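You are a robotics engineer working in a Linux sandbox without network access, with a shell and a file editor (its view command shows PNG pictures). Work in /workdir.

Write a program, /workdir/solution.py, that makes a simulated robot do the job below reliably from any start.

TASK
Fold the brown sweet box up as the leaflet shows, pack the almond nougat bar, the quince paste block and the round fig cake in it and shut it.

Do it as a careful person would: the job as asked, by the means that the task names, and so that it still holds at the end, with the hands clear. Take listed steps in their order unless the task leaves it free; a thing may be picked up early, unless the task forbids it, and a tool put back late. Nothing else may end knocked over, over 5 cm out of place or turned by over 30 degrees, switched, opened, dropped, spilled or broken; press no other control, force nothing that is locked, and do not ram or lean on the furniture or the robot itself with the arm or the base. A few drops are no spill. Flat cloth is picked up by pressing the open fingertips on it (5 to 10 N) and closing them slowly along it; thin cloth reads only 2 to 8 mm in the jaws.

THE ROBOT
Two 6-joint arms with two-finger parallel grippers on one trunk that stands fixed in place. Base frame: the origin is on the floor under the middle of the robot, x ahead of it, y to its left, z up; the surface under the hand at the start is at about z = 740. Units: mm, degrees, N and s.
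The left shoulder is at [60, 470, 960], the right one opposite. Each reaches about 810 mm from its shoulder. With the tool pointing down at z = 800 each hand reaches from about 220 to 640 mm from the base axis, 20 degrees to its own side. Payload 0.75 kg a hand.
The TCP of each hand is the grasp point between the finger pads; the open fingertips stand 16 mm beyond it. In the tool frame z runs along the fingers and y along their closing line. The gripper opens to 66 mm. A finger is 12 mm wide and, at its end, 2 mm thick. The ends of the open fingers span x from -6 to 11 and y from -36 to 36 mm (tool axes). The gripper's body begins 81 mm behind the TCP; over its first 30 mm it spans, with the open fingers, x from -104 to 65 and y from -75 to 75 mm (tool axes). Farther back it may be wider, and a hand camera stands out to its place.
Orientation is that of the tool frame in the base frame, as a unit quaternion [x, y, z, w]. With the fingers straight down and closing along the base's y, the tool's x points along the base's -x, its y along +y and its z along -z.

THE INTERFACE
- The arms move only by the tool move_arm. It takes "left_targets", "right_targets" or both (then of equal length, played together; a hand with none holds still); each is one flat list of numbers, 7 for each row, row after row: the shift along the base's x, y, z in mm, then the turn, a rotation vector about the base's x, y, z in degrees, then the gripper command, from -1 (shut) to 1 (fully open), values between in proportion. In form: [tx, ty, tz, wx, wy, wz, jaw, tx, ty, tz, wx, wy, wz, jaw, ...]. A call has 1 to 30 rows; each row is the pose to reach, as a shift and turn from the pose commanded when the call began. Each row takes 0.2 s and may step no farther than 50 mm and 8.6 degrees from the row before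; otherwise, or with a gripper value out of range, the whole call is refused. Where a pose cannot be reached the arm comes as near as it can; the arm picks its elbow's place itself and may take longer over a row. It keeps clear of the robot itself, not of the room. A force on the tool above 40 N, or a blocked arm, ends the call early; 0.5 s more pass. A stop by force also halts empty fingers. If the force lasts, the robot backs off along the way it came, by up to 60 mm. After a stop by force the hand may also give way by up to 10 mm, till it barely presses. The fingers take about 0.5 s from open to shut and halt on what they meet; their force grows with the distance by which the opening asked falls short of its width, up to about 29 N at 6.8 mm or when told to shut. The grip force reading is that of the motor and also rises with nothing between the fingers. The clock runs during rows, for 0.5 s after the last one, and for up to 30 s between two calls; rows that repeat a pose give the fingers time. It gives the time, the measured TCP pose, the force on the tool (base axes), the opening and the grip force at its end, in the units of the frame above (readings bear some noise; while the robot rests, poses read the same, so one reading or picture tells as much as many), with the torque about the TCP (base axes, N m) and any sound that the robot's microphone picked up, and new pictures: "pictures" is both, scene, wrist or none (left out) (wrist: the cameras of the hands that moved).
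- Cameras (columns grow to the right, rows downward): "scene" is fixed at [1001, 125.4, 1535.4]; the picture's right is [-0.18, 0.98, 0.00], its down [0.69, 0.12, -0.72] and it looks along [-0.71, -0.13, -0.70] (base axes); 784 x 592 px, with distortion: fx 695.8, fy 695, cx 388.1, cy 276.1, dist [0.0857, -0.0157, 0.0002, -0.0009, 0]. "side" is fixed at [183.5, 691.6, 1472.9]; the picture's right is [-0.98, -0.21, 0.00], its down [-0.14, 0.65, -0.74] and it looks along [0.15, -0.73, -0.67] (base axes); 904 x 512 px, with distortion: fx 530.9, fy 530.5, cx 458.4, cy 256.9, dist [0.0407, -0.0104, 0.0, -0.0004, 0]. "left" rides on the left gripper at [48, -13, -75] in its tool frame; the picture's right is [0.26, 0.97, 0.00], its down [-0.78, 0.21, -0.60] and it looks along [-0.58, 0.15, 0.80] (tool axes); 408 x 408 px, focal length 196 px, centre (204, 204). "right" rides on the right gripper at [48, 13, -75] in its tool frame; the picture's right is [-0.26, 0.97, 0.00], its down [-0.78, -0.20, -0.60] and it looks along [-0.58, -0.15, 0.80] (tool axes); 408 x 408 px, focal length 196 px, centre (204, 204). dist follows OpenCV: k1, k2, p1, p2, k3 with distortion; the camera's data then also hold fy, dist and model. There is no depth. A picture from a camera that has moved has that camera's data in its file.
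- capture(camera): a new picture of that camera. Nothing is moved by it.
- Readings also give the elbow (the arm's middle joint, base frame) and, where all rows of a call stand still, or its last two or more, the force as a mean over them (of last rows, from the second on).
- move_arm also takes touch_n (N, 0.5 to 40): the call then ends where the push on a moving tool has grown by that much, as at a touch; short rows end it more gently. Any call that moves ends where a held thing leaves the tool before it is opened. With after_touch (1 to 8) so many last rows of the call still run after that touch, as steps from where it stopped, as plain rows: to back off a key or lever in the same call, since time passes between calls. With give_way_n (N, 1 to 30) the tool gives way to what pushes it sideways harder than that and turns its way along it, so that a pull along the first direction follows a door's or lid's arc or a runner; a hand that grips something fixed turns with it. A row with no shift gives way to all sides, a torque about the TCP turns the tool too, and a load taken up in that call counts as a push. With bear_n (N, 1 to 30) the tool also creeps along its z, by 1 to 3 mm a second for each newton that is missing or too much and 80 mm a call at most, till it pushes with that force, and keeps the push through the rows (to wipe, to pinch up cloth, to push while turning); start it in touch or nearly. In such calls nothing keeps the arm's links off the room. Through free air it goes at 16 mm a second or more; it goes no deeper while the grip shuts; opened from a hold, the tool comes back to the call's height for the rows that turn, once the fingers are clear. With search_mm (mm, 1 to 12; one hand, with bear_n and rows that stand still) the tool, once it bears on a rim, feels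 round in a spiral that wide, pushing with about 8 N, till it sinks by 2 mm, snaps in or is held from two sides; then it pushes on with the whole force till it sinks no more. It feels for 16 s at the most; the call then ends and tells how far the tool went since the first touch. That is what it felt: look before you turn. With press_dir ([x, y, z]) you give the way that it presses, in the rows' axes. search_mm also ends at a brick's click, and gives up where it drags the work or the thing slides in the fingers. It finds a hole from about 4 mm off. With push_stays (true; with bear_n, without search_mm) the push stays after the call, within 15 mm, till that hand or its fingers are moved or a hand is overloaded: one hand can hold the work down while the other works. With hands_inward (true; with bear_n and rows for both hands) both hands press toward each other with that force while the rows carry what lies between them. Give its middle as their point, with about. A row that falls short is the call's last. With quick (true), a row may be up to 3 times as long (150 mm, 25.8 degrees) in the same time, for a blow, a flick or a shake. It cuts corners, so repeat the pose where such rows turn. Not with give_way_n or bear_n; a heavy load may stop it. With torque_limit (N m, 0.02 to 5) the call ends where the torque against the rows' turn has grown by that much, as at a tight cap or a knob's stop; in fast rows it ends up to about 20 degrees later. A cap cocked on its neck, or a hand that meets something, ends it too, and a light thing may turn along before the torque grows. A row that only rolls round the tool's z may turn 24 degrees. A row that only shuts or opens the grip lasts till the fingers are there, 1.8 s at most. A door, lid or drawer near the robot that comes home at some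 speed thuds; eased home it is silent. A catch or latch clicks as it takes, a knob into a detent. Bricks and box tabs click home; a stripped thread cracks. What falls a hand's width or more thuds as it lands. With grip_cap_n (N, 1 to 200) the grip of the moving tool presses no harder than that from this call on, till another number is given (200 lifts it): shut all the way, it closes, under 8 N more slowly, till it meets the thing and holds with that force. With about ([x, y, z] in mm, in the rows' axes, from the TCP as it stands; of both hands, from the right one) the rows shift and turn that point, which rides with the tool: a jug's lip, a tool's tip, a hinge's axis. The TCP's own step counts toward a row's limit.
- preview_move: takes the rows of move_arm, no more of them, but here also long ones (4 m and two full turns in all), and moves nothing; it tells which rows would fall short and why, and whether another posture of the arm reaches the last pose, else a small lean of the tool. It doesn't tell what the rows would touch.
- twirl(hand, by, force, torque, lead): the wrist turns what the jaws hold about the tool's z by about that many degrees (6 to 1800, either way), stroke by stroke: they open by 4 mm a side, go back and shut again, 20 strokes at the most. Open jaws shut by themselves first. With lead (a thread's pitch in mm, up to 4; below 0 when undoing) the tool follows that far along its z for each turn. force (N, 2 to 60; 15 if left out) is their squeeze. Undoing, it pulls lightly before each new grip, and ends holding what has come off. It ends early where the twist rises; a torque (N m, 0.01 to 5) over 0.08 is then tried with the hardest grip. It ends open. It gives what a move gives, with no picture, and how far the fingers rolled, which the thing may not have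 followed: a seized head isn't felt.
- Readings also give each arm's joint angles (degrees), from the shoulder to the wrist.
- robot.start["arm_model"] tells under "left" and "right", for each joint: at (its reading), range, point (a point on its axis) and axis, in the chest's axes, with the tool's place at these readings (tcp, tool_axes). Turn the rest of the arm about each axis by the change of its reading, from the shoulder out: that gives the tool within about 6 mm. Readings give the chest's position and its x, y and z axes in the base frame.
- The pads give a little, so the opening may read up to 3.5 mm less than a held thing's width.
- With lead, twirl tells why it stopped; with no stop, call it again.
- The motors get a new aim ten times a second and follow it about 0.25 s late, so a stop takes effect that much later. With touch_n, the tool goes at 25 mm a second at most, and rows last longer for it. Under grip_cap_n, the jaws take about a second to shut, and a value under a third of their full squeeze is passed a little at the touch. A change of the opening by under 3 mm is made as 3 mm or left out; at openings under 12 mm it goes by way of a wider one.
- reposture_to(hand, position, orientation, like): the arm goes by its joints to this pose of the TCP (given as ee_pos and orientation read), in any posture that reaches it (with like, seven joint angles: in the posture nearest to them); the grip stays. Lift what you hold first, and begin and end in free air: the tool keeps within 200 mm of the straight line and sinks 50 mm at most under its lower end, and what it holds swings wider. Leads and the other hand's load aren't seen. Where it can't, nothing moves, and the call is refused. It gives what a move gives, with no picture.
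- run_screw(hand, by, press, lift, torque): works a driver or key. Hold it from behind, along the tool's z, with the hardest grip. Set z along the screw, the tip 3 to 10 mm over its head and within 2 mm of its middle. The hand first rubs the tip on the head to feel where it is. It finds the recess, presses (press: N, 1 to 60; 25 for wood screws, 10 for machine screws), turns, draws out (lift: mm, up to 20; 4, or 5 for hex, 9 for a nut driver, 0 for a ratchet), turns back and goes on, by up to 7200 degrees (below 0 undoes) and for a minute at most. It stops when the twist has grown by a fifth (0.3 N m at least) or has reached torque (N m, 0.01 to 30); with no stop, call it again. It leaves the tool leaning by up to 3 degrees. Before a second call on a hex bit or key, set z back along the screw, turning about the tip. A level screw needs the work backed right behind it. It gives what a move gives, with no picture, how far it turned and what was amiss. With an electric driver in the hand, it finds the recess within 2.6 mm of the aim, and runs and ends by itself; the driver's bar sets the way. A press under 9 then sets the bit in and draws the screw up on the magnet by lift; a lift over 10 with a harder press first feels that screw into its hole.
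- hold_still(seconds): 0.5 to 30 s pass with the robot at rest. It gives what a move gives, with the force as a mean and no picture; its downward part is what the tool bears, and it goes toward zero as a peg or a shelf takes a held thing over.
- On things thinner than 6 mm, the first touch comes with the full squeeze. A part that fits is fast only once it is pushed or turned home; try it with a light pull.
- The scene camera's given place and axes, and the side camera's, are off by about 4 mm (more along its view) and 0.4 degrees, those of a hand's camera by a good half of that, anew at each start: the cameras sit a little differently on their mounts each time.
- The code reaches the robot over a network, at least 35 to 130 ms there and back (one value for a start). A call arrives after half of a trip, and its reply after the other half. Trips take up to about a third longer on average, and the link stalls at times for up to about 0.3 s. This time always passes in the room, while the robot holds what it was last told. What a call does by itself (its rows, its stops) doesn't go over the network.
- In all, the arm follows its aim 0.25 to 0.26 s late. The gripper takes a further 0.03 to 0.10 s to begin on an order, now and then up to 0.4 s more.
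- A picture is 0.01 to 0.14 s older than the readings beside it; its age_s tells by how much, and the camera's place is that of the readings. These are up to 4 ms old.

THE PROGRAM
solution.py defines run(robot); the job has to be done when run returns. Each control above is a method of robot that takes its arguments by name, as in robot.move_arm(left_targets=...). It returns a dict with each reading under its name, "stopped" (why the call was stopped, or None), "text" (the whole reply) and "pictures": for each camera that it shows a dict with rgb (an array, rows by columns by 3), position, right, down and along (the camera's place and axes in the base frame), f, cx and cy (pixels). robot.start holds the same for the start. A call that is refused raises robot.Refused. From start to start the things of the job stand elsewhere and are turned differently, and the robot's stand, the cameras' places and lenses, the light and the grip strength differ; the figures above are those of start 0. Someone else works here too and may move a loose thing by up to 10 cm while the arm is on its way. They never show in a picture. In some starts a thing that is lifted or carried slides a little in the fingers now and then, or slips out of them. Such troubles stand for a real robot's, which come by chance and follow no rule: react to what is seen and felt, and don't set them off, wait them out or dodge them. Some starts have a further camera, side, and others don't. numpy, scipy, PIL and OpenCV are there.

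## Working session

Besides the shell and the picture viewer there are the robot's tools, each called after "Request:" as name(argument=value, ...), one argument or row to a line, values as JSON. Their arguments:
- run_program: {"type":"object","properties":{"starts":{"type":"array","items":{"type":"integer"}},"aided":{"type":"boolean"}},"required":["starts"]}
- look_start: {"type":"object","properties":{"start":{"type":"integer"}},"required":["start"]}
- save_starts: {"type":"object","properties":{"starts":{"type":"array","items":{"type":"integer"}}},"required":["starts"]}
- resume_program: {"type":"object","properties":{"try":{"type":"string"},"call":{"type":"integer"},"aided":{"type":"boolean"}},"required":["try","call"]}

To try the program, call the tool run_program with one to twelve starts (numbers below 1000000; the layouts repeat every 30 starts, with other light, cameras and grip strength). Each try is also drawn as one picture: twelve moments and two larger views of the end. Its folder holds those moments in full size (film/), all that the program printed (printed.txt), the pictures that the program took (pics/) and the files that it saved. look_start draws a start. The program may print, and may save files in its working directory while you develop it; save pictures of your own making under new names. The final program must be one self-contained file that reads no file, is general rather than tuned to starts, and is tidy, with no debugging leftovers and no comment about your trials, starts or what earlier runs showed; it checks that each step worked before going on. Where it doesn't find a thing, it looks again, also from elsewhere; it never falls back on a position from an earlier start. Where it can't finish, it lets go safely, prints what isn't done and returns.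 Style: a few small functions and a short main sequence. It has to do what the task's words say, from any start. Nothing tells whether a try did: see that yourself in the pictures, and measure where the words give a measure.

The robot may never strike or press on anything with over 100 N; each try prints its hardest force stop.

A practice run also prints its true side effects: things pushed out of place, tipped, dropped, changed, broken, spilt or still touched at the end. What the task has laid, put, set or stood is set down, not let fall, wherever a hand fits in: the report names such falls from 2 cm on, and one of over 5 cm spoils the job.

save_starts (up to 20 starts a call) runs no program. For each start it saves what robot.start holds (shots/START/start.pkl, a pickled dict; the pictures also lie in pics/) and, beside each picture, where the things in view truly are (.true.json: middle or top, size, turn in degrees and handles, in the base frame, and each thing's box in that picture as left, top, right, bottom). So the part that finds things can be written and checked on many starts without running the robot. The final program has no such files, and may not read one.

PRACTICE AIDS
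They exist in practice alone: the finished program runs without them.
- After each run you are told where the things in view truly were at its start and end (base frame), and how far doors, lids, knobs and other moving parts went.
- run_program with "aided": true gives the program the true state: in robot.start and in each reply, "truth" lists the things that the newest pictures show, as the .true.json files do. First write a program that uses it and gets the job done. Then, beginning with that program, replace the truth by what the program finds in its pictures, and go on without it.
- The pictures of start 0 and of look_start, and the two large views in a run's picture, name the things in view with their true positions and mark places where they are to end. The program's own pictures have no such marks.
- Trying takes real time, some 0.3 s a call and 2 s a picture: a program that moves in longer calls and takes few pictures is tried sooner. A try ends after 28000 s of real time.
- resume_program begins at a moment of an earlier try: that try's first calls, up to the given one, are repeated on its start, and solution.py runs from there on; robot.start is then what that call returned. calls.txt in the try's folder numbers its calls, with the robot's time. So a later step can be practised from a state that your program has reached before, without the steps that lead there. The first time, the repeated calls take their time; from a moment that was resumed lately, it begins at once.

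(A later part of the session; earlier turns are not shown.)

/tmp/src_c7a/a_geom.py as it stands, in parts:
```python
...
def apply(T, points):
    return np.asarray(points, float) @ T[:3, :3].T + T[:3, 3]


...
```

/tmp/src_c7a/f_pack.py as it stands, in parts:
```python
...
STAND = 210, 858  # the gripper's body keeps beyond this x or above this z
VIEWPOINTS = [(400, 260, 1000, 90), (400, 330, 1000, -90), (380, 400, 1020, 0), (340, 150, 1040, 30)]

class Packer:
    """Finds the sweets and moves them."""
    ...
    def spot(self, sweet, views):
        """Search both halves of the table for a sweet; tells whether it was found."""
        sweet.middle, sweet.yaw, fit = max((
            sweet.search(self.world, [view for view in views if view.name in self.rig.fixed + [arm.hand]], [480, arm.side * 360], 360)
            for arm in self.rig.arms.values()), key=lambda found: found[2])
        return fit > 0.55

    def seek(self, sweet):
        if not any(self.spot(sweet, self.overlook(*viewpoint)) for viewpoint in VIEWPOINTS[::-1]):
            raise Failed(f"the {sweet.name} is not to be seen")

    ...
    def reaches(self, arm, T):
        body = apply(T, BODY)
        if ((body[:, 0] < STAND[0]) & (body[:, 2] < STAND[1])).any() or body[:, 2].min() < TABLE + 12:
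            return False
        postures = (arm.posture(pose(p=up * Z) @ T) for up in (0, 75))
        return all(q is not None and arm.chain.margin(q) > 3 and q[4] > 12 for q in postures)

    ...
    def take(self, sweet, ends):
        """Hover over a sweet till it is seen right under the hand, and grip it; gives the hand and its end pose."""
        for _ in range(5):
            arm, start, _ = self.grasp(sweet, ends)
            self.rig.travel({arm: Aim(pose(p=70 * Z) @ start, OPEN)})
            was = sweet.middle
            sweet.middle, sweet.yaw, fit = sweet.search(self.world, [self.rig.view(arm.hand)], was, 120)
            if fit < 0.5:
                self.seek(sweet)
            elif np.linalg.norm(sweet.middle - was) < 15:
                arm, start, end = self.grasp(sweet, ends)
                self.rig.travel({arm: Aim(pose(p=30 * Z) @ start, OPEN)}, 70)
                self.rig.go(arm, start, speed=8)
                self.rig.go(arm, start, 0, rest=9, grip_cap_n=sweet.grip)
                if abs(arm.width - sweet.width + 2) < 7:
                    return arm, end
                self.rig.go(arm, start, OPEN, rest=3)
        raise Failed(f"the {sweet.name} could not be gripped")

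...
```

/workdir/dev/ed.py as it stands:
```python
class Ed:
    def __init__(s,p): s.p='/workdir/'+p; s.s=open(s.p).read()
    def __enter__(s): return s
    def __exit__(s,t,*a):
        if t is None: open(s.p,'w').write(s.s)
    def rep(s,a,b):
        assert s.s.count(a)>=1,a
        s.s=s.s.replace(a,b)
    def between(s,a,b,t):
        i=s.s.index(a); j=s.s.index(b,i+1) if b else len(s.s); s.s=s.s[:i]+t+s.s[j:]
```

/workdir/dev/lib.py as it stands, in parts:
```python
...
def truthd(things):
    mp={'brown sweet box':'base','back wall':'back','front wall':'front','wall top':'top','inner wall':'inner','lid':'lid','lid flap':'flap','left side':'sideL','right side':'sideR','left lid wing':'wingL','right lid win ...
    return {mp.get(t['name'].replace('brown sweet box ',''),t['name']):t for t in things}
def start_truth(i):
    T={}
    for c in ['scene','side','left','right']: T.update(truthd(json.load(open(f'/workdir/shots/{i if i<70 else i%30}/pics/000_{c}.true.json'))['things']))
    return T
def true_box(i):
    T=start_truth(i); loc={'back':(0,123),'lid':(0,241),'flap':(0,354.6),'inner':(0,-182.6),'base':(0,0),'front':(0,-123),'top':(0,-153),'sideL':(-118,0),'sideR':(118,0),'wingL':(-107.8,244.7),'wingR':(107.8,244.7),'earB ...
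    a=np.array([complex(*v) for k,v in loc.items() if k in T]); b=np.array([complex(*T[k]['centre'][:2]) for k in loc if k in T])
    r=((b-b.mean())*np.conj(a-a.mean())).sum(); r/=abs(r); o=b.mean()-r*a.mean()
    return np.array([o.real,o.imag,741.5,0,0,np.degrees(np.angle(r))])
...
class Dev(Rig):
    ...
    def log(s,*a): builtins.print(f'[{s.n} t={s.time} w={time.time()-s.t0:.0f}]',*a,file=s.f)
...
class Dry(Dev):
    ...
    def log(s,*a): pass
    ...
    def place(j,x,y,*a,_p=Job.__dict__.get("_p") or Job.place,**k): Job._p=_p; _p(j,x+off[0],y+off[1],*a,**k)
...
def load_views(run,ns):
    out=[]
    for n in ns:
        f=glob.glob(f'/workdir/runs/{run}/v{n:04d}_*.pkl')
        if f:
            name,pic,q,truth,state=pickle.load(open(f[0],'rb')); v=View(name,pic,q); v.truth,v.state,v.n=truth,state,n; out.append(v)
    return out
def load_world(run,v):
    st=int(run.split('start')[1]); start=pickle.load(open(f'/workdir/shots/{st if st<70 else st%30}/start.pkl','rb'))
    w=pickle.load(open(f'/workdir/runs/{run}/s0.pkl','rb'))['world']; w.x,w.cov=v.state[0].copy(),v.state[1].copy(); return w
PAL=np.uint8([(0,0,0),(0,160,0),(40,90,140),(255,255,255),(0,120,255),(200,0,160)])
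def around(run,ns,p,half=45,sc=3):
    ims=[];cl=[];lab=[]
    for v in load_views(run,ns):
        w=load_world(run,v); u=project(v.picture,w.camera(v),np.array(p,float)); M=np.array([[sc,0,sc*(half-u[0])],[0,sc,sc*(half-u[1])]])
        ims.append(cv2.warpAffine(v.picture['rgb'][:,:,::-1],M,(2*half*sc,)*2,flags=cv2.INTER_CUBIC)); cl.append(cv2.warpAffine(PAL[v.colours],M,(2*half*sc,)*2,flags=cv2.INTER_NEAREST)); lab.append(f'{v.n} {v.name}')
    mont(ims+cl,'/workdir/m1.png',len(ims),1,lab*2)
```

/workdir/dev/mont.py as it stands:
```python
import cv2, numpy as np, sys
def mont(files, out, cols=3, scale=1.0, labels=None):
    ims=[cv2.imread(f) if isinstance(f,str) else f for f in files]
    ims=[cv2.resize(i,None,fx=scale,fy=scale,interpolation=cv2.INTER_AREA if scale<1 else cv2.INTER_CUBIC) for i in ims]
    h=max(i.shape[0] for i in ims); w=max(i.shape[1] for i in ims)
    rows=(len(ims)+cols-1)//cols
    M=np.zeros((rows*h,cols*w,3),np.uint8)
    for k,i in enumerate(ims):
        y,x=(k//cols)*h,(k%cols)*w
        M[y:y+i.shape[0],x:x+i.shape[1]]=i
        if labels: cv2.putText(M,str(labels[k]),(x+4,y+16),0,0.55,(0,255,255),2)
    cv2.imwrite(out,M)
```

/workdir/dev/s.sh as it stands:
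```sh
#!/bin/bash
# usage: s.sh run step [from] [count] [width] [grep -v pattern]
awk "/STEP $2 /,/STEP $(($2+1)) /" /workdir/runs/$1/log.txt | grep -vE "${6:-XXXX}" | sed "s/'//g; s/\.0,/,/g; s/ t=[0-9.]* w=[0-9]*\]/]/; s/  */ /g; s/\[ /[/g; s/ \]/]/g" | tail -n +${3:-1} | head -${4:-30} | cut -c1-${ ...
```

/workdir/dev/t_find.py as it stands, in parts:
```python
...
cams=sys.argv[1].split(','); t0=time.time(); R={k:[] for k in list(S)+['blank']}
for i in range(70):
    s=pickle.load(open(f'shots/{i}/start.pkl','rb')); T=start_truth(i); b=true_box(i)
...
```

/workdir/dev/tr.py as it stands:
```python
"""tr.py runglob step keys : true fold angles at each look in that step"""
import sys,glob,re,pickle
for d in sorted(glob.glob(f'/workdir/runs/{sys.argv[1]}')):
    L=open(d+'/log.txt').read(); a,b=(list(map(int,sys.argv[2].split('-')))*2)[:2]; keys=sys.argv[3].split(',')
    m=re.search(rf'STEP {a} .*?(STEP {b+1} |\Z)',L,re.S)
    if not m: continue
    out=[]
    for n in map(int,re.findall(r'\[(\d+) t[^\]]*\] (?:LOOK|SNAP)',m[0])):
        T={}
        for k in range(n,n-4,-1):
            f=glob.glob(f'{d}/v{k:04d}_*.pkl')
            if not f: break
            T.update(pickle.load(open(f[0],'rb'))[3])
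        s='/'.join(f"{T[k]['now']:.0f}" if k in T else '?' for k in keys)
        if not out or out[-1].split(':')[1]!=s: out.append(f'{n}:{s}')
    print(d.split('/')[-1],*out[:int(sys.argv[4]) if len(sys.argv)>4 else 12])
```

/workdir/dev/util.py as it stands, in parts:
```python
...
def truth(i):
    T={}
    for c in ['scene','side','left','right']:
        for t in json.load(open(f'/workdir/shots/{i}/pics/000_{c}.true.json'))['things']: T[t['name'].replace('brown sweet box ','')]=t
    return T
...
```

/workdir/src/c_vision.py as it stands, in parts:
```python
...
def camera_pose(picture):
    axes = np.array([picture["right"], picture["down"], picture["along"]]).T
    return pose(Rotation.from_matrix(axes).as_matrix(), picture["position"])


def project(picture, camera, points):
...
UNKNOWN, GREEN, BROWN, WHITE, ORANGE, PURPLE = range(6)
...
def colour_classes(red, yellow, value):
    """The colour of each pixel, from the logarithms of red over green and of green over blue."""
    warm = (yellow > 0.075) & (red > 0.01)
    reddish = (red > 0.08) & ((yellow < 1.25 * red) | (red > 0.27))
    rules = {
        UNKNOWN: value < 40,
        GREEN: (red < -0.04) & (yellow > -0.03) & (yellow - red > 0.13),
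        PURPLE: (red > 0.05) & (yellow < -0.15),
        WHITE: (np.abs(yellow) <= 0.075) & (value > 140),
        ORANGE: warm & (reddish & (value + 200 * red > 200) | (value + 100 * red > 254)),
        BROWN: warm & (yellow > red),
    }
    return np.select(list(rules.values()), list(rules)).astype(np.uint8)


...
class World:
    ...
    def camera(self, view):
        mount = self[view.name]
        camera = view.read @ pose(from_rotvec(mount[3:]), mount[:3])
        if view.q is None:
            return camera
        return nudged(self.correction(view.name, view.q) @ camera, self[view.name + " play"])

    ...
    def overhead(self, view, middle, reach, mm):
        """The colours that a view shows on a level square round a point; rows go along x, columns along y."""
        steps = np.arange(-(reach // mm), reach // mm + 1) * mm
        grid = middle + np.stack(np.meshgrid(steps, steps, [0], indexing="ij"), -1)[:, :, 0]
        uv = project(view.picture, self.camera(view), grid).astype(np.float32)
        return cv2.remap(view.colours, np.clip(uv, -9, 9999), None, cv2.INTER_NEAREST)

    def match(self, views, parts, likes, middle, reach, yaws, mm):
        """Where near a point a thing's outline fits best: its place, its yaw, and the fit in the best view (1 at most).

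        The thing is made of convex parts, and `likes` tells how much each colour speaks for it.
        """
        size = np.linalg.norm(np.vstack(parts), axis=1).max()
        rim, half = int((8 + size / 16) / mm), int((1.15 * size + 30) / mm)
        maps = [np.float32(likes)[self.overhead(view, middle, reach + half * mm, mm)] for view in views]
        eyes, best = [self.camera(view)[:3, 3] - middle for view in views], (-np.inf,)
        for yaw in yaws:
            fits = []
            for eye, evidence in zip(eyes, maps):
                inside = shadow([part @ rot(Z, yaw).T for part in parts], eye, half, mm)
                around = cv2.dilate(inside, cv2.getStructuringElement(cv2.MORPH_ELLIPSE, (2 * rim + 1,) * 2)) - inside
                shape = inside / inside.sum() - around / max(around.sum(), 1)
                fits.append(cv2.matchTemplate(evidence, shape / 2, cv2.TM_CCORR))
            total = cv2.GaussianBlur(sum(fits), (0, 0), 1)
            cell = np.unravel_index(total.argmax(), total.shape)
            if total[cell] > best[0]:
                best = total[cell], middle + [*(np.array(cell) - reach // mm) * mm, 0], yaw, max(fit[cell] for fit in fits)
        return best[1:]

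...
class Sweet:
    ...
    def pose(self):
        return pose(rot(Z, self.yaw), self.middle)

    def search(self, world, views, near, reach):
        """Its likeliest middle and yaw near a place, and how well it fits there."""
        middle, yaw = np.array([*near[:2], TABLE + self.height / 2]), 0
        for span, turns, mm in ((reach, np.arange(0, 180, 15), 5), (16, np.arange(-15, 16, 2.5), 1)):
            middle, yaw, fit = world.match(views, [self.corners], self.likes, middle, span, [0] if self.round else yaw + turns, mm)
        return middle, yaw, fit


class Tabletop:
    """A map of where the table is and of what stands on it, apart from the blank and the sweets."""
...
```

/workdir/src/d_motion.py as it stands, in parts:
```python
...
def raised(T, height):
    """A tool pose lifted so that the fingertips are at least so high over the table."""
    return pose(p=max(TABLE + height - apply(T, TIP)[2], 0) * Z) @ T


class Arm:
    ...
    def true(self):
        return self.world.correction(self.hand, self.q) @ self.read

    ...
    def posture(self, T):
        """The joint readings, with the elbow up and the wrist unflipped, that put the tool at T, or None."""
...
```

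```bash
cd /workdir && cat > /tmp/a.py <<'EOF'
import sys; sys.path.insert(0,'/workdir/dev')
from lib import *
ims=[];cl=[]
for run,n in(('047_start14',88),('047_start25',438),('047_start25',521),('047_start25',102)):
    v=load_views(run,[n])[0]; ims.append(v.picture['rgb'][:,:,::-1].copy()); cl.append(PAL[v.colours])
    w=load_world(run,v); t=v.truth['almond nougat bar']; P=np.array([np.array(t['centre'])+rot(Z,t['yaw'])@[x,y,10] for x in np.linspace(-50,50,9) for y in np.linspace(-18,18,7)])
    u=project(v.picture,w.camera(v),P).round().astype(int); ok=(u>0).all(1)&(u<v.colours.shape[::-1]).all(1); u=u[ok]
    print(np.percentile(v.picture['rgb'][u[:,1],u[:,0]],[20,50,80],axis=0).round().tolist(),[np.median(v.channels[k][u[:,1],u[:,0]]).round(2) for k in(0,1)])
mont(ims+cl,'m1.png',4,.9,['']*8)
EOF
python /tmp/a.py
```

```text
[[228.0, 174.0, 156.0], [251.0, 228.0, 209.0], [255.0, 232.0, 216.0]] [np.float32(0.09), np.float32(0.08)]
[[242.0, 198.0, 177.0], [254.0, 244.0, 225.0], [255.0, 246.0, 227.0]] [np.float32(0.03), np.float32(0.08)]
[[233.0, 204.0, 181.0], [251.0, 239.0, 218.0], [255.0, 244.0, 223.0]] [np.float32(0.04), np.float32(0.09)]
[[186.0, 149.0, 134.0], [255.0, 251.0, 232.0], [255.0, 253.0, 234.0]] [np.float32(0.01), np.float32(0.08)]
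```

View /workdir/m1.png

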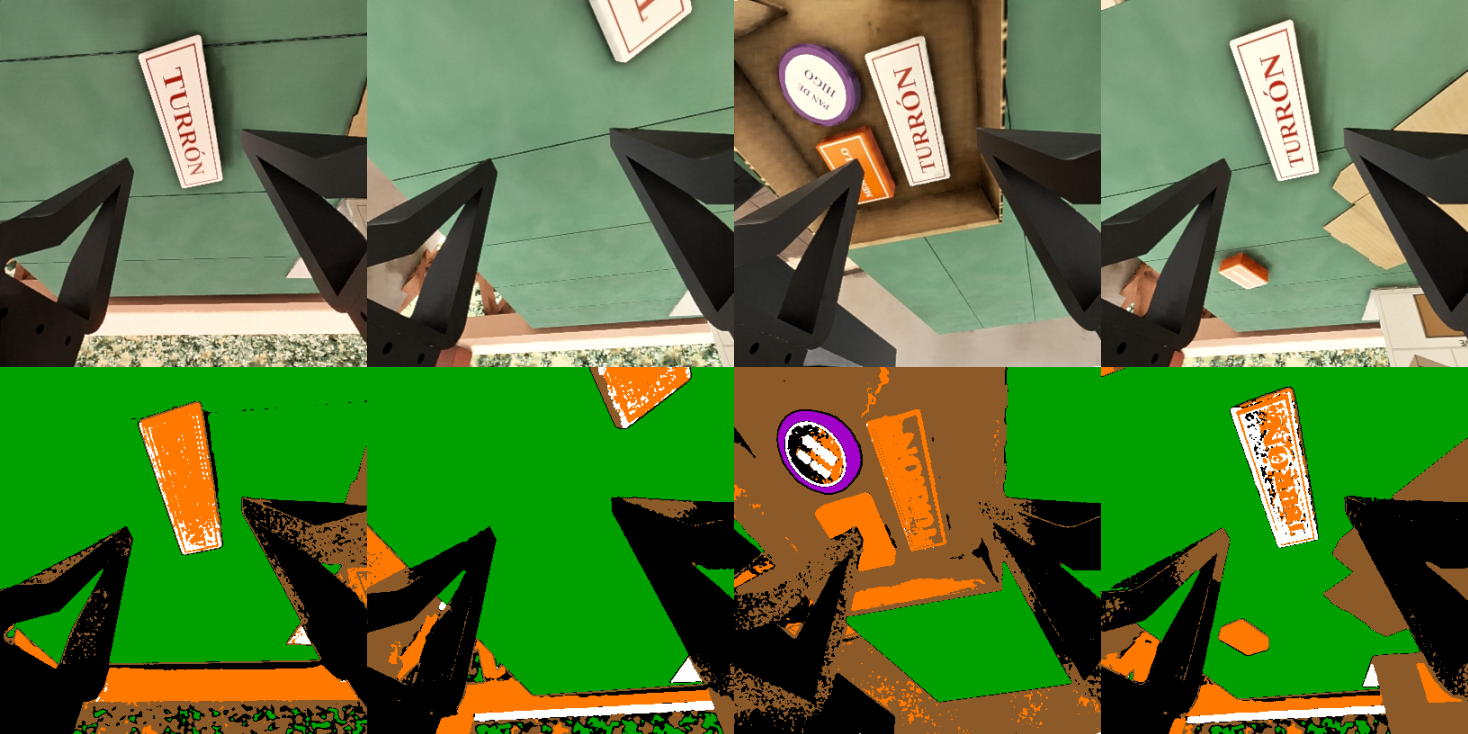

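```bash
cd /workdir
cat > dev/gather.py <<'EOF'
import sys; sys.path.insert(0,'/workdir/dev')
from lib import *
SW={'quince paste block':(75,48,22),'almond nougat bar':(115,42,20),'round fig cake':(54,54,22)}
def sample(v,cam,P):
    u=project(v.picture,cam,P).round().astype(int); ok=(u>0).all(1)&(u<v.picture['rgb'].shape[1::-1]).all(1)&((P-cam[:3,3])@cam[:3,2]>20)
    return cv2.GaussianBlur(v.picture['rgb'],(0,0),.7)[u[:,1],u[:,0]] if ok.all() else None
def grid(hx,hy,z): return np.array([(x,y,z) for x in np.linspace(-hx,hx,10) for y in np.linspace(-hy,hy,8)])
def ring(r,z): return np.array([rot(Z,a)@[r,0,z] for a in np.arange(80)*4.5])
def one(tag,v,cam,T,box):
    for name,(l,w,h) in SW.items():
        if name in T and T[name]['centre'][2]<756:
            t=T[name]; F=pose(rot(Z,t['yaw']),t['centre']); a=sample(v,cam,apply(F,ring(24,h/2-2) if l==w else grid(l/2-7,w/2-7,h/2))); b=sample(v,cam,apply(F,ring(l/2+35,-h/2)))
            if a is not None and b is not None and t['centre'][2]<752: R.append((tag,v.name,name.split()[1],a,b))
    a=sample(v,cam,apply(box,grid(60,60,1.5)+240*Y)); b=sample(v,cam,apply(box,grid(15,60,-1.5)+[165,240,0]))
    if a is not None and b is not None: R.append((tag,v.name,'card',a,b))
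R=[]
for i in sorted(int(os.path.basename(d)) for d in glob.glob('shots/*')):
    s=pickle.load(open(f'shots/{i}/start.pkl','rb')); b=true_box(i)
    for n in s['pictures']:
        v=type('V',(),dict(name=n,picture=s['pictures'][n])); one((i,0),v,camera_pose(v.picture),truthd(json.load(open(f'shots/{i}/pics/000_{n}.true.json'))['things']),pose(rot(Z,b[5]),b[:3]))
for d in sorted(glob.glob('runs/04[4-9]_*')):
    w=pickle.load(open(f'{d}/s0.pkl','rb'))['world']
    for f in sorted(glob.glob(d+'/v*.pkl'))[:-16]:
        name,pic,q,T,state=pickle.load(open(f,'rb')); v=type('V',(),dict(name=name,picture=pic,q=q,read=camera_pose(pic))); w.x=state[0]
        if q is not None and w.x[0]: one((d[5:],int(f.split('/v')[-1][:4])),v,w.camera(v),T,w.box)
pickle.dump(R,open('/tmp/colours.pkl','wb')); print(len(R))
EOF
python dev/gather.py; cat > /tmp/b.py <<'EOF'
import pickle,numpy as np,cv2
R=pickle.load(open('/tmp/colours.pkl','rb'))
def feat(p):
    l=np.log(p+12.); return np.c_[l[:,0]-l[:,1],l[:,1]-l[:,2],p.max(1)]
im=np.full((900,1500,3),255,np.uint8); C={'paste':(0,120,255),'card':(40,60,90),'nougat':(200,150,50),'fig':(200,0,160)}
for k in range(15): cv2.line(im,(100*k,0),(100*k,900),(225,225,225))
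for k in range(18): cv2.line(im,(0,50*k),(1500,50*k),(225,225,225))
for x in(300,700,1300): cv2.line(im,(x,0),(x,450),(0,0,0))
cv2.line(im,(0,350),(650,350),(0,0,0)); D=[]
for tag,cam,k,a,b in R:
    fa,fb=feat(a),np.median(feat(b),0)
    if np.percentile(fa[:,2],20)<100 or fb[0]>0 or fb[2]<70 or k=='fig': continue
    if k=='nougat': fa=fa[a.min(1)>=np.median(a.min(1))]
    fa=np.median(fa,0); D.append((k,*fa,*fb))
    for f,c in((fa,C[k]),(fb,(0,170,0))):
        cv2.circle(im,(int(300+f[0]*500),int(350-f[1]*500)),2,c,-1)
        cv2.circle(im,(int(700+f[1]*1000),int(550-f[2]*2)),2,c,-1) if f[1]<.4 and c[1]!=170 else 0
    d=fa-fb; cv2.circle(im,(int(d[0]*500),int(750-d[1]*500)),2,C[k],-1); cv2.circle(im,(int(900+d[1]*1000),int(900-np.log(fa[2]/fb[2])*500)),2,C[k],-1)
cv2.imwrite('/workdir/m1.png',im)
B=np.array([d[1:] for d in D if d[0]=='nougat']); print(np.corrcoef(B.T).round(2)[:3],B.std(0).round(3))
EOF
python /tmp/b.py
```

```text
Traceback (most recent call last):
  File "/workdir/dev/gather.py", line 22, in <module>
    w=pickle.load(open(f'{d}/s0.pkl','rb'))['world']
                  ~~~~^^^^^^^^^^^^^^^^^^^^
FileNotFoundError: [Errno 2] No such file or directory: 'runs/044_start9/s0.pkl'
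Traceback (most recent call last):
  File "/tmp/b.py", line 2, in <module>
    R=pickle.load(open('/tmp/colours.pkl','rb'))
                  ~~~~^^^^^^^^^^^^^^^^^^^^^^^^^
FileNotFoundError: [Errno 2] No such file or directory: '/tmp/colours.pkl'
```

View /workdir/m1.png

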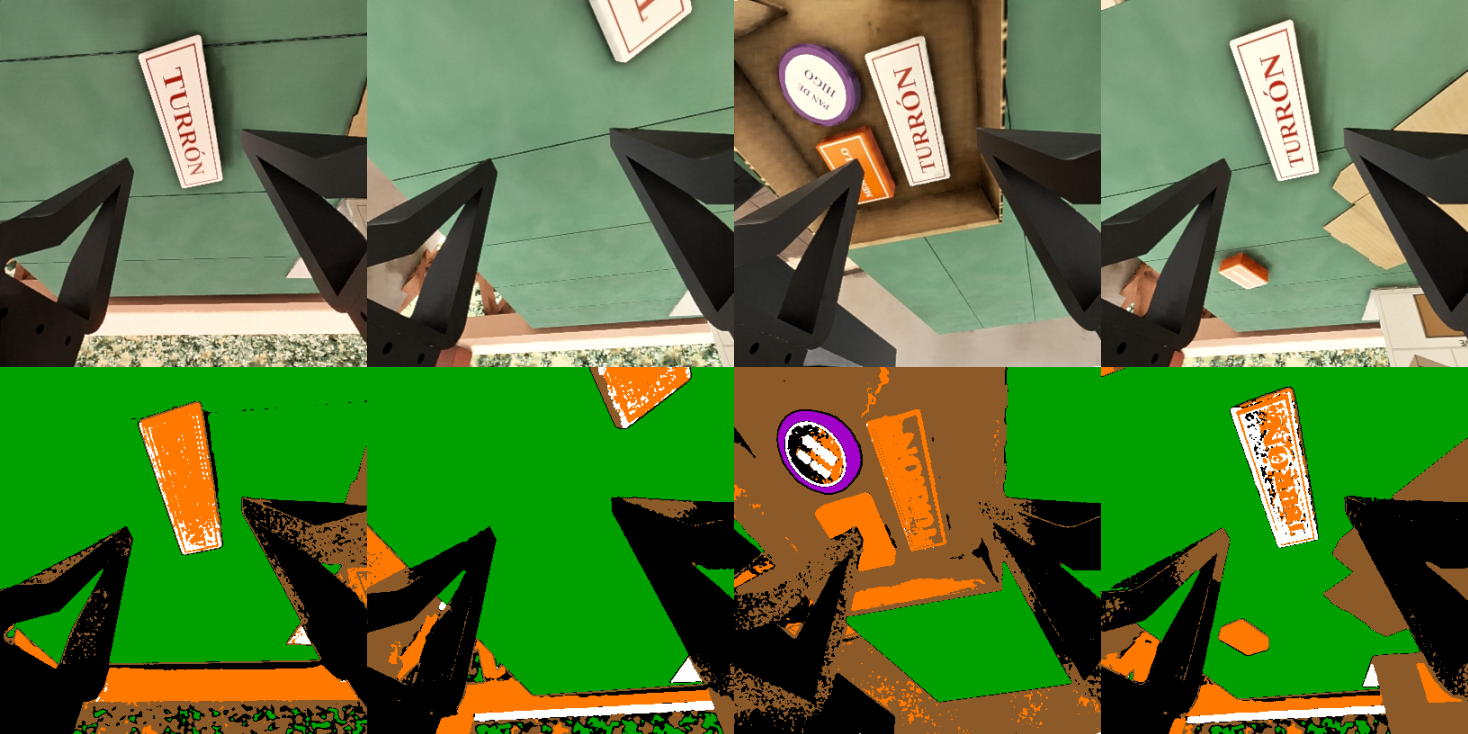

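Request:
save_starts(
  starts=[70,71,72,73,74,75,76,77,78,79,80,81,82,83,84,85,86,87,88,89],
)

```text
shots/70: start.pkl, pics/000_scene.true.json, pics/000_right.true.json, pics/000_left.true.json, pics/000_side.true.json
shots/71: start.pkl, pics/000_scene.true.json, pics/000_right.true.json, pics/000_left.true.json, pics/000_side.true.json
shots/72: start.pkl, pics/000_scene.true.json, pics/000_right.true.json, pics/000_left.true.json, pics/000_side.true.json
shots/73: start.pkl, pics/000_scene.true.json, pics/000_right.true.json, pics/000_left.true.json, pics/000_side.true.json
shots/74: start.pkl, pics/000_scene.true.json, pics/000_right.true.json, pics/000_left.true.json, pics/000_side.true.json
shots/75: start.pkl, pics/000_scene.true.json, pics/000_right.true.json, pics/000_left.true.json, pics/000_side.true.json
shots/76: start.pkl, pics/000_scene.true.json, pics/000_right.true.json, pics/000_left.true.json, pics/000_side.true.json
shots/77: start.pkl, pics/000_scene.true.json, pics/000_right.true.json, pics/000_left.true.json, pics/000_side.true.json
shots/78: start.pkl, pics/000_scene.true.json, pics/000_right.true.json, pics/000_left.true.json, pics/000_side.true.json
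shots/79: start.pkl, pics/000_scene.true.json, pics/000_right.true.json, pics/000_left.true.json, pics/000_side.true.json
shots/80: start.pkl, pics/000_scene.true.json, pics/000_right.true.json, pics/000_left.true.json, pics/000_side.true.json
shots/81: start.pkl, pics/000_scene.true.json, pics/000_right.true.json, pics/000_left.true.json, pics/000_side.true.json
shots/82: start.pkl, pics/000_scene.true.json, pics/000_right.true.json, pics/000_left.true.json, pics/000_side.true.json
shots/83: start.pkl, pics/000_scene.true.json, pics/000_right.true.json, pics/000_left.true.json, pics/000_side.true.json
shots/84: start.pkl, pics/000_scene.true.json, pics/000_right.true.json, pics/000_left.true.json, pics/000_side.true.json
shots/85: start.pkl, pics/000_scene.true.json, pics/000_right.true.json, pics/000_left.true.json, pics/000_side.true.json
shots/86: start.pkl, pics/000_scene.true.json, pics/000_right.true.json, pics/000_left.true.json, pics/000_side.true.json
shots/87: start.pkl, pics/000_scene.true.json, pics/000_right.true.json, pics/000_left.true.json, pics/000_side.true.json
shots/88: start.pkl, pics/000_scene.true.json, pics/000_right.true.json, pics/000_left.true.json, pics/000_side.true.json
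shots/89: start.pkl, pics/000_scene.true.json, pics/000_right.true.json, pics/000_left.true.json, pics/000_side.true.json
```

Request:
save_starts(
  starts=[90,91,92,93,94,95,96,97,98,99,100,101,102,103,104,105,106,107,108,109],
)

```text
shots/90: start.pkl, pics/000_scene.true.json, pics/000_right.true.json, pics/000_left.true.json, pics/000_side.true.json
shots/91: start.pkl, pics/000_scene.true.json, pics/000_right.true.json, pics/000_left.true.json, pics/000_side.true.json
shots/92: start.pkl, pics/000_scene.true.json, pics/000_right.true.json, pics/000_left.true.json, pics/000_side.true.json
shots/93: start.pkl, pics/000_scene.true.json, pics/000_right.true.json, pics/000_left.true.json, pics/000_side.true.json
shots/94: start.pkl, pics/000_scene.true.json, pics/000_right.true.json, pics/000_left.true.json, pics/000_side.true.json
shots/95: start.pkl, pics/000_scene.true.json, pics/000_right.true.json, pics/000_left.true.json, pics/000_side.true.json
shots/96: start.pkl, pics/000_scene.true.json, pics/000_right.true.json, pics/000_left.true.json, pics/000_side.true.json
shots/97: start.pkl, pics/000_scene.true.json, pics/000_right.true.json, pics/000_left.true.json, pics/000_side.true.json
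shots/98: start.pkl, pics/000_scene.true.json, pics/000_right.true.json, pics/000_left.true.json, pics/000_side.true.json
shots/99: start.pkl, pics/000_scene.true.json, pics/000_right.true.json, pics/000_left.true.json, pics/000_side.true.json
shots/100: start.pkl, pics/000_scene.true.json, pics/000_right.true.json, pics/000_left.true.json, pics/000_side.true.json
shots/101: start.pkl, pics/000_scene.true.json, pics/000_right.true.json, pics/000_left.true.json, pics/000_side.true.json
shots/102: start.pkl, pics/000_scene.true.json, pics/000_right.true.json, pics/000_left.true.json, pics/000_side.true.json
shots/103: start.pkl, pics/000_scene.true.json, pics/000_right.true.json, pics/000_left.true.json, pics/000_side.true.json
shots/104: start.pkl, pics/000_scene.true.json, pics/000_right.true.json, pics/000_left.true.json, pics/000_side.true.json
shots/105: start.pkl, pics/000_scene.true.json, pics/000_right.true.json, pics/000_left.true.json, pics/000_side.true.json
shots/106: start.pkl, pics/000_scene.true.json, pics/000_right.true.json, pics/000_left.true.json, pics/000_side.true.json
shots/107: start.pkl, pics/000_scene.true.json, pics/000_right.true.json, pics/000_left.true.json, pics/000_side.true.json
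shots/108: start.pkl, pics/000_scene.true.json, pics/000_right.true.json, pics/000_left.true.json, pics/000_side.true.json
shots/109: start.pkl, pics/000_scene.true.json, pics/000_right.true.json, pics/000_left.true.json, pics/000_side.true.json
```

Request:
save_starts(
  starts=[110,111,112,113,114,115,116,117,118,119,120,121,122,123,124,125,126,127,128,129],
)

```text
shots/110: start.pkl, pics/000_scene.true.json, pics/000_right.true.json, pics/000_left.true.json, pics/000_side.true.json
shots/111: start.pkl, pics/000_scene.true.json, pics/000_right.true.json, pics/000_left.true.json, pics/000_side.true.json
shots/112: start.pkl, pics/000_scene.true.json, pics/000_right.true.json, pics/000_left.true.json, pics/000_side.true.json
shots/113: start.pkl, pics/000_scene.true.json, pics/000_right.true.json, pics/000_left.true.json, pics/000_side.true.json
shots/114: start.pkl, pics/000_scene.true.json, pics/000_right.true.json, pics/000_left.true.json, pics/000_side.true.json
shots/115: start.pkl, pics/000_scene.true.json, pics/000_right.true.json, pics/000_left.true.json, pics/000_side.true.json
shots/116: start.pkl, pics/000_scene.true.json, pics/000_right.true.json, pics/000_left.true.json, pics/000_side.true.json
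shots/117: start.pkl, pics/000_scene.true.json, pics/000_right.true.json, pics/000_left.true.json, pics/000_side.true.json
shots/118: start.pkl, pics/000_scene.true.json, pics/000_right.true.json, pics/000_left.true.json, pics/000_side.true.json
shots/119: start.pkl, pics/000_scene.true.json, pics/000_right.true.json, pics/000_left.true.json, pics/000_side.true.json
shots/120: start.pkl, pics/000_scene.true.json, pics/000_right.true.json, pics/000_left.true.json, pics/000_side.true.json
shots/121: start.pkl, pics/000_scene.true.json, pics/000_right.true.json, pics/000_left.true.json, pics/000_side.true.json
shots/122: start.pkl, pics/000_scene.true.json, pics/000_right.true.json, pics/000_left.true.json, pics/000_side.true.json
shots/123: start.pkl, pics/000_scene.true.json, pics/000_right.true.json, pics/000_left.true.json, pics/000_side.true.json
shots/124: start.pkl, pics/000_scene.true.json, pics/000_right.true.json, pics/000_left.true.json, pics/000_side.true.json
shots/125: start.pkl, pics/000_scene.true.json, pics/000_right.true.json, pics/000_left.true.json, pics/000_side.true.json
shots/126: start.pkl, pics/000_scene.true.json, pics/000_right.true.json, pics/000_left.true.json, pics/000_side.true.json
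shots/127: start.pkl, pics/000_scene.true.json, pics/000_right.true.json, pics/000_left.true.json, pics/000_side.true.json
shots/128: start.pkl, pics/000_scene.true.json, pics/000_right.true.json, pics/000_left.true.json, pics/000_side.true.json
shots/129: start.pkl, pics/000_scene.true.json, pics/000_right.true.json, pics/000_left.true.json, pics/000_side.true.json
```

```bash
cd /workdir; sed -i 's/i if i<70 else/i if i<130 else/; s/st if st<70 else/st if st<130 else/' dev/lib.py; sed -i "s#glob.glob('runs/04\[4-9\]_\*'))#[f[:-7] for f in glob.glob('runs/04[4-9]_*/s0.pkl')])#" dev/gather.py && python dev/gather.py && python /tmp/b.py; df -h /workdir | tail -1
```

```text
2584
[[ 1.    0.26  0.46  0.09  0.39 -0.15]
 [ 0.26  1.   -0.01  0.32  0.71 -0.06]
 [ 0.46 -0.01  1.   -0.09  0.15  0.41]] [ 0.038  0.025 17.987  0.069  0.059 22.293]
/dev/vda        252G   11G   71G  13% /
```

View /workdir/m1.png

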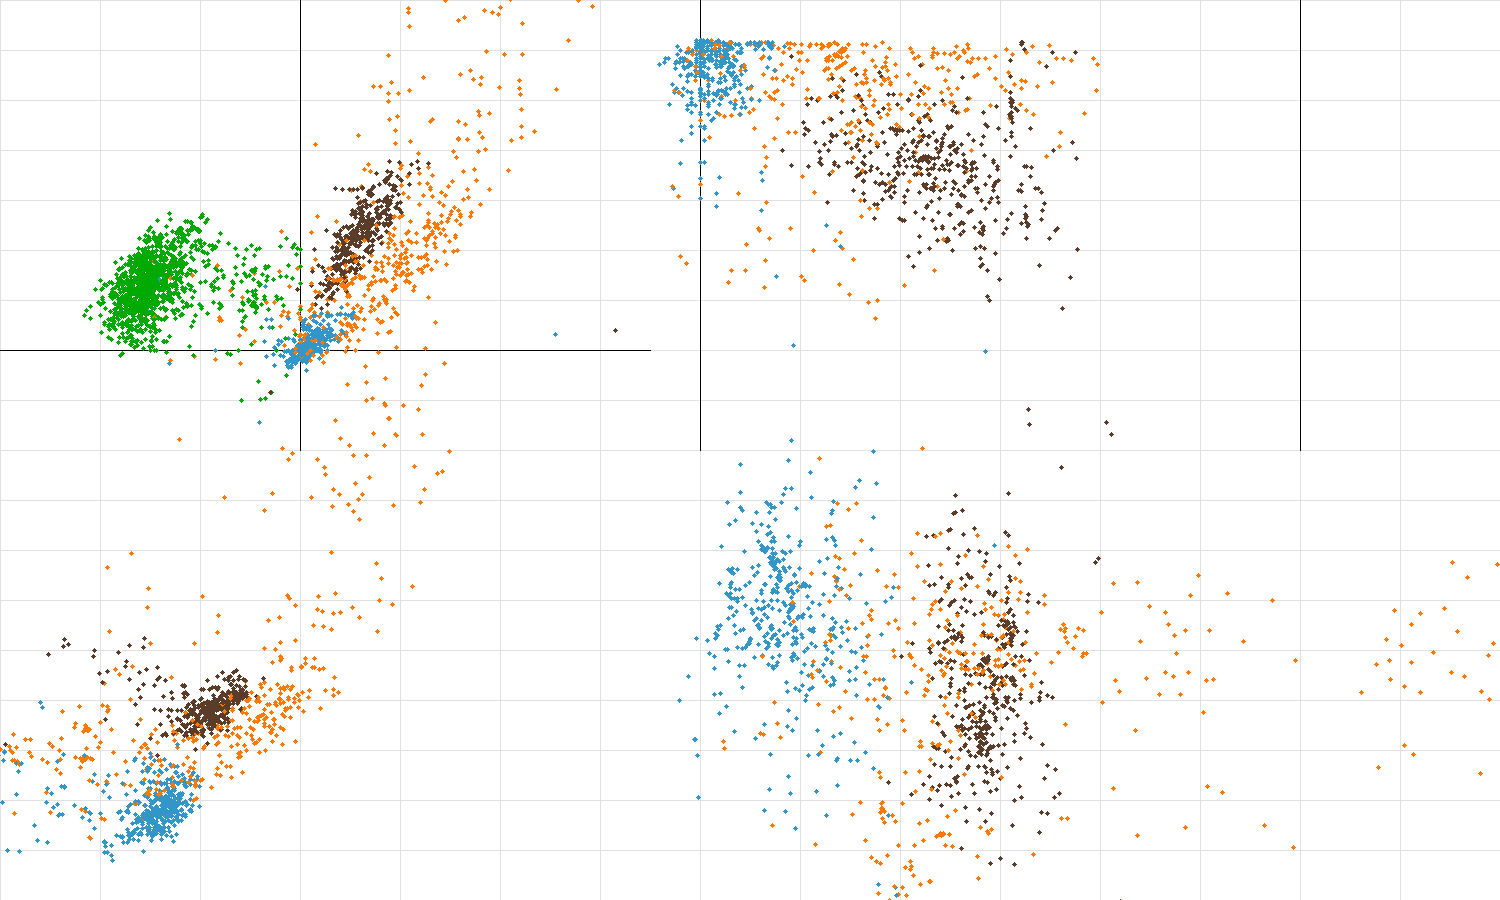

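```bash
cd /workdir && cat > dev/t_sw.py <<'EOF'
"""replays sweet searches of saved runs"""
import os; os.environ['OMP_NUM_THREADS']=os.environ['OPENBLAS_NUM_THREADS']='1'
import sys,re; sys.path.insert(0,'/workdir/dev')
from lib import *
from multiprocessing import Pool
cv2.setNumThreads(1)
S={s.name.split()[1]:s for s in Packer(type('R',(),{'world':0})).sweets}
def err(s,r,V):
    t=[v.truth[s.name] for v in V if s.name in v.truth]
    return (np.linalg.norm((r[0]-t[-1]['centre'])[:2]),0 if s.round else (r[1]-t[-1]['yaw']+90)%180-90) if t else (-1,0)
def one(run):
    L=open(f'/workdir/runs/{run}/log.txt').read(); out=[]
    if 'far' in sys.argv[1]:
        n=int(re.search(r'\[(\d+) .*FIND',L)[1]); V=[v for v in load_views(run,range(n-22,n+1))[-12:] if v.name!='side' or 'side' in sys.argv[1]]; w=load_world(run,V[-1])
        for k,s in S.items():
            t=time.time(); r=s.search(w,V,[450,0],720); out.append((run,'far',k,n,r[2],*err(s,r,V),time.time()-t))
            r=s.search(w,V,[480,-400*np.sign(r[0][1])],340); out.append((run,'none',k,n,r[2],0,0,0))
    else:
      for n,k in re.findall(r'\[(\d+) .*FIND (\w+) \[.(?:left|right).\]',L):
        V=load_views(run,[int(n)]); s=S[k]
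        if s.name in V[0].truth:
            c=V[0].truth[s.name]['centre']; r=s.search(load_world(run,V[0]),V,np.array(c)+[20,-20,0],120); out.append((run,'box' if c[2]>752 else 'near',k,int(n),r[2],*err(s,r,V),0))
    return out
if __name__=='__main__':
    with Pool(2) as p: R=sum(p.map(one,sorted(f.split('/')[-2] for f in glob.glob(f'/workdir/runs/{(sys.argv+["04[4-9]"])[2]}_*/s0.pkl')),1),[])
    for kind,k in sorted({r[1:3] for r in R}):
        A=[r for r in R if r[1:3]==(kind,k)]; a=np.array([r[4:] for r in A])
        print(kind,k,len(A),'fit',np.percentile(a[:,0]*100,[0,10,50,100]).round(),'err',np.abs(a[:,1:]).max(0),[(r[0][:3]+'_'+r[0][9:],r[3],round(100*r[4]),round(r[5]),round(r[6])) for r in A if (r[4]>.5 if kind=='none' else r[4]<.62 or r[5]>16 or abs(r[6])>7)])
EOF
python - <<'EOF'
import sys; sys.path.insert(0,'dev')
from ed import Ed
with Ed('src/c_vision.py') as e:
    e.between('    warm = (yellow > 0.075)','    return np.select','''    cast = np.median([*yellow[(red < -0.17) & (value > 60)][::20], 0.12])  # as the green table shows it
    pale = 0.025 + 0.6 * np.clip(cast, 0.03, 0.25)
    reddish = (red > 0.08) & (yellow > 0) & ((yellow < 1.25 * red) | (red > 0.27))
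    rules = {
        UNKNOWN: value < 40,
        GREEN: (red < -0.04) & (yellow > -0.05) & (yellow - red > 0.13),
        PURPLE: (red > 0.05) & (yellow < -0.15),
        WHITE: (yellow > -0.09) & (yellow < pale) & (red < pale + 0.06) & (value > 140),
        ORANGE: reddish & (value + 200 * red > 200) | (yellow > pale) & (value + 100 * red > 256),
        BROWN: (yellow > 0.8 * pale) & (yellow > red) & (red > 0.01),
    }
''')
    e.rep('''        maps = [np.float32(likes)[self.overhead(view, middle, reach + half * mm, mm)] for view in views]
''','''        colours = [self.overhead(view, middle, reach + half * mm, mm) for view in views]
        bare = np.array([cv2.GaussianBlur(np.float32(c == GREEN), (0, 0), 6 / mm)[half:-half, half:-half] for c in colours])
''')
    e.rep('zip(eyes, maps)','zip(eyes, np.float32(likes)[colours])')
    e.rep('cv2.GaussianBlur(sum(fits), (0, 0), 1)','cv2.GaussianBlur(sum(fits), (0, 0), 1) - (bare > 0.7).sum(0)')
    e.rep('''                best = total[cell], middle + [*(np.array(cell) - reach // mm) * mm, 0], yaw, max(fit[cell] for fit in fits)''',
'''                best = total[cell], middle + [*(np.array(cell) - reach // mm) * mm, 0], yaw, max(fit[cell] for fit in fits)''')
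    e.rep('''tells how much each colour speaks for it.
''','''tells how much each colour speaks for it.
        A view that shows bare table at a place speaks against that place.
''')
EOF
time python dev/t_sw.py near; time python dev/t_sw.py farside
```

```text
box fig 16 fit [66. 70. 79. 82.] err [9.4 0.  0. ] []
box nougat 19 fit [64. 66. 80. 89.] err [9.8 2.  0. ] []
box paste 16 fit [72. 76. 83. 95.] err [8.9 2.5 0. ] []
near fig 51 fit [54. 82. 83. 86.] err [10.4  0.   0. ] [('047_7', 352, 54, 4, 0)]
near nougat 74 fit [ 0. 68. 80. 88.] err [194.4  25.    0. ] [('046_25', 74, 0, 194, -25), ('046_3', 74, 61, 5, 0), ('047_25', 85, 0, 194, -25), ('047_25', 438, 23, 14, 13), ('047_6', 60, 53, 6, 2), ('047_6', 72, 58, 6, 0), ('047_6', 411, 51, 5, 0)]
near paste 44 fit [55. 70. 90. 95.] err [9.9 2.5 0. ] [('047_8', 86, 55, 7, 0), ('047_8', 392, 62, 8, 0)]
far fig 23 fit [36. 74. 85. 88.] err [777.7   0.    0.1] [('047_11', 58, 36, 778, 0)]
far nougat 23 fit [74. 75. 86. 92.] err [8.1 2.  0.6] []
far paste 23 fit [76. 82. 86. 91.] err [9.2 2.5 0.5] []
none fig 23 fit [34. 36. 38. 78.] err [0. 0. 0.] [('047_11', 58, 78, 0, 0)]
none nougat 23 fit [26. 27. 45. 55.] err [0. 0. 0.] [('046_29', 58, 55, 0, 0), ('046_8', 58, 51, 0, 0), ('047_10', 58, 52, 0, 0), ('047_11', 58, 55, 0, 0), ('047_8', 58, 51, 0, 0)]
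none paste 23 fit [20. 20. 21. 28.] err [0. 0. 0.] []
real	0m4.614s
user	0m7.916s
sys	0m0.316s

real	0m28.376s
user	0m52.745s
sys	0m0.486s
```

```bash
cd /workdir && cat > dev/cls.py <<'EOF'
import sys; sys.path.insert(0,'/workdir/dev')
from lib import *
ims=[];cl=[]
for a in sys.argv[2:]:
    r,s,n=a.split('_'); v=load_views(f'{r}_start{s}',[int(n)])[0]; ims.append(v.picture['rgb'][:,:,::-1].copy()); cl.append(PAL[v.colours])
mont(ims+cl,'/workdir/m1.png',len(ims),float(sys.argv[1]),sys.argv[2:]*2)
EOF
python dev/cls.py .7 047_6_60 047_6_411 047_7_352 047_8_86; cp m1.png /tmp/m0.png; python - <<'EOF'
import sys; sys.path.insert(0,'/workdir/dev')
from lib import *
around('047_start11',range(44,59),[476,491,751],25,2)
a,b=cv2.imread('/tmp/m0.png'),cv2.imread('/workdir/m1.png'); cv2.imwrite('/workdir/m1.png',np.vstack([a,cv2.resize(b,(a.shape[1],b.shape[0]*a.shape[1]//b.shape[1]))]))
EOF
```

```text
(no output)
```

View /workdir/m1.png

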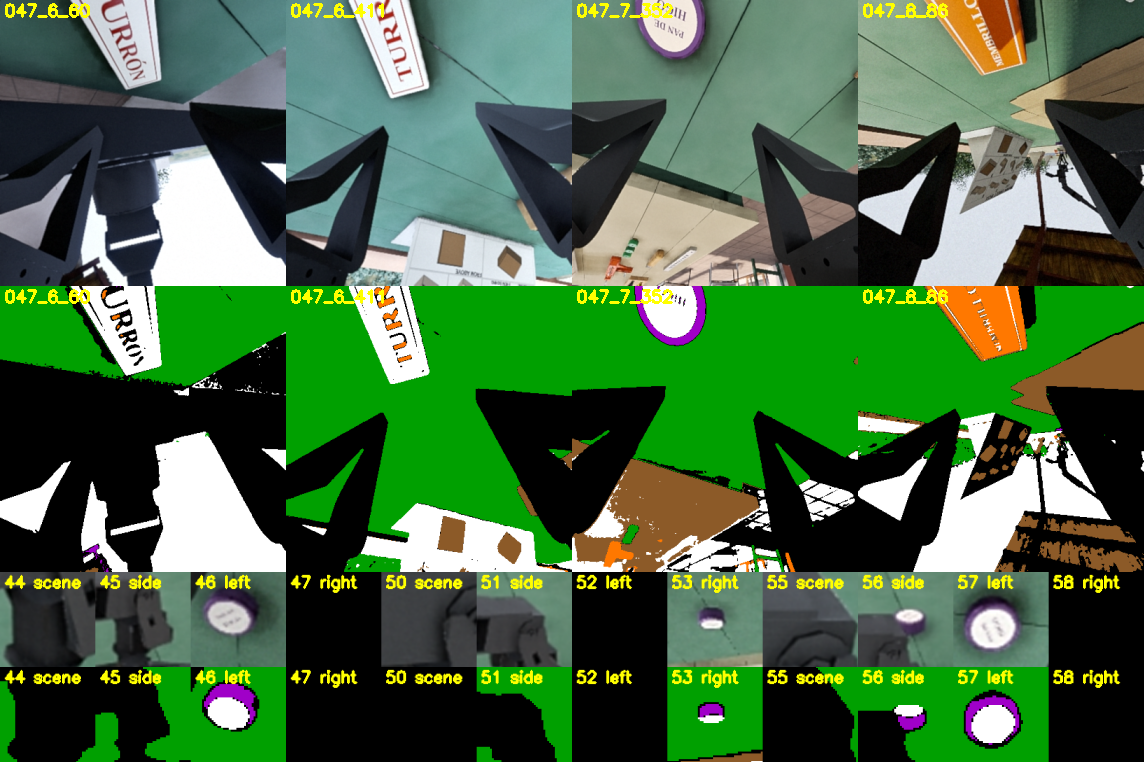

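```bash
cd /workdir && python - <<'EOF'
import sys; sys.path.insert(0,'dev')
from ed import Ed
with Ed('src/c_vision.py') as e:
    e.rep('cv2.GaussianBlur(sum(fits), (0, 0), 1) -','cv2.GaussianBlur(sum(fit * fit * fit for fit in fits), (0, 0), 1) -')
with Ed('src/f_pack.py') as e:
    e.between('        """Search both halves','    def seek','''        """Search the whole table for a sweet; tells whether it was found."""
        middle, yaw, fit = sweet.search(self.world, views, Tabletop.MIDDLE, 720)
        if fit > 0.6:
            sweet.middle, sweet.yaw = middle, yaw
        return fit > 0.6

''')
    e.rep('postures = (arm.posture(pose(p=up * Z) @ T) for up in (0, 75))','postures = map(arm.posture, (T, pose(p=75 * Z) @ T, raised(T @ BACK, 85)))')
    e.rep('Aim(pose(p=70 * Z) @ start, OPEN)','Aim(start @ BACK, OPEN)')
    e.rep('VIEWPOINTS = [','BACK = pose(p=-70 * Z)  # from a grip to where the hand\'s camera shows all of the sweet\nVIEWPOINTS = [')
with Ed('dev/t_find.py') as e:
    e.rep('range(70)','range(130)')
EOF
python dev/t_sw.py farside; python dev/t_sw.py far;  python dev/t_sw.py near | cut -c1-70; (python dev/t_find.py scene | cut -c1-700 | grep blank) & python dev/t_find.py scene,side | cut -c1-500; wait
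```

```text
far fig 23 fit [71. 78. 85. 89.] err [12.   0.   0.1] []
far nougat 23 fit [74. 75. 86. 92.] err [8.5 2.  0.6] []
far paste 23 fit [77. 81. 86. 91.] err [9.2 3.5 0.5] []
none fig 23 fit [36. 36. 39. 42.] err [0. 0. 0.] []
none nougat 23 fit [26. 28. 50. 61.] err [0. 0. 0.] [('044_17', 54, 61, 0, 0), ('046_25', 58, 51, 0, 0), ('046_29', 58, 55, 0, 0), ('046_3', 58, 50, 0, 0), ('046_8', 58, 56, 0, 0), ('047_1', 58, 52, 0, 0), ('047_10', 58, 53, 0, 0), ('047_11', 58, 56, 0, 0), ('047_25', 58, 52, 0, 0), ('047_8', 58, 56, 0, 0)]
none paste 23 fit [20. 21. 27. 55.] err [0. 0. 0.] [('046_25', 58, 54, 0, 0), ('047_25', 58, 55, 0, 0)]
far fig 23 fit [70. 78. 82. 88.] err [12.   0.   0.1] []
far nougat 23 fit [72. 75. 87. 92.] err [8.  2.5 0.4] []
far paste 23 fit [73. 77. 85. 93.] err [10.8  4.   0.4] []
none fig 23 fit [34. 36. 39. 43.] err [0. 0. 0.] []
none nougat 23 fit [27. 29. 47. 61.] err [0. 0. 0.] [('044_17', 54, 61, 0, 0), ('046_8', 58, 52, 0, 0), ('046_9', 58, 59, 0, 0), ('047_11', 58, 56, 0, 0), ('047_14', 58, 53, 0, 0), ('047_5', 58, 54, 0, 0), ('047_8', 58, 53, 0, 0)]
none paste 23 fit [19. 21. 26. 55.] err [0. 0. 0.] [('046_25', 58, 54, 0, 0), ('047_25', 58, 55, 0, 0)]
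box fig 16 fit [66. 70. 79. 82.] err [9.4 0.  0. ] []
box nougat 19 fit [64. 66. 80. 89.] err [9.8 2.  0. ] []
box paste 16 fit [72. 76. 83. 95.] err [8.9 2.5 0. ] []
near fig 51 fit [54. 82. 83. 86.] err [10.4  0.   0. ] [('047_7', 352,
near nougat 74 fit [ 0. 68. 80. 88.] err [194.4  25.    0. ] [('046_25
near paste 44 fit [55. 70. 90. 95.] err [9.9 2.5 0. ] [('047_8', 86, 5
blank fit pct [54.7 59.1 69.3 79.3] err [ 9.9 20.9  1.3  3.2  5.4 20.6  0.2  0.8] bad [(85, 0.49, 154, 167), (101, 0.51, 152, 171), (107, 0.71, 24, -1), (127, 0.71, 37, 1)]
almond nougat bar fit pct [62.4 71.5 76.8 82.5] err [ 4.5 13.6  1.   3.   0.7  0.9] bad [(4, 0.51, 532, -60), (13, 0.47, 483, -62), (33, 0.47, 600, 82), (51, 0.62, 409, -26), (63, 0.48, 600, 67), (74, 0.52, 565, 70), (75, 0.61, 381, -58)]
quince paste block fit pct [39.7 67.2 75.2 81.5] err [ 4.2 15.1  2.   8.   0.7  0.8] bad [(124, 0.37, 157, -10)]
round fig cake fit pct [38.  67.6 78.9 83.3] err [ 4.1 15.3  0.   0.   0.7  0.8] bad []
blank fit pct [55.4 68.  76.  82.8] err [ 6.8 20.9  1.3  3.2  3.6 13.   0.1  0.6] bad [(127, 0.72, 30, 1)]
157.87138032913208
```

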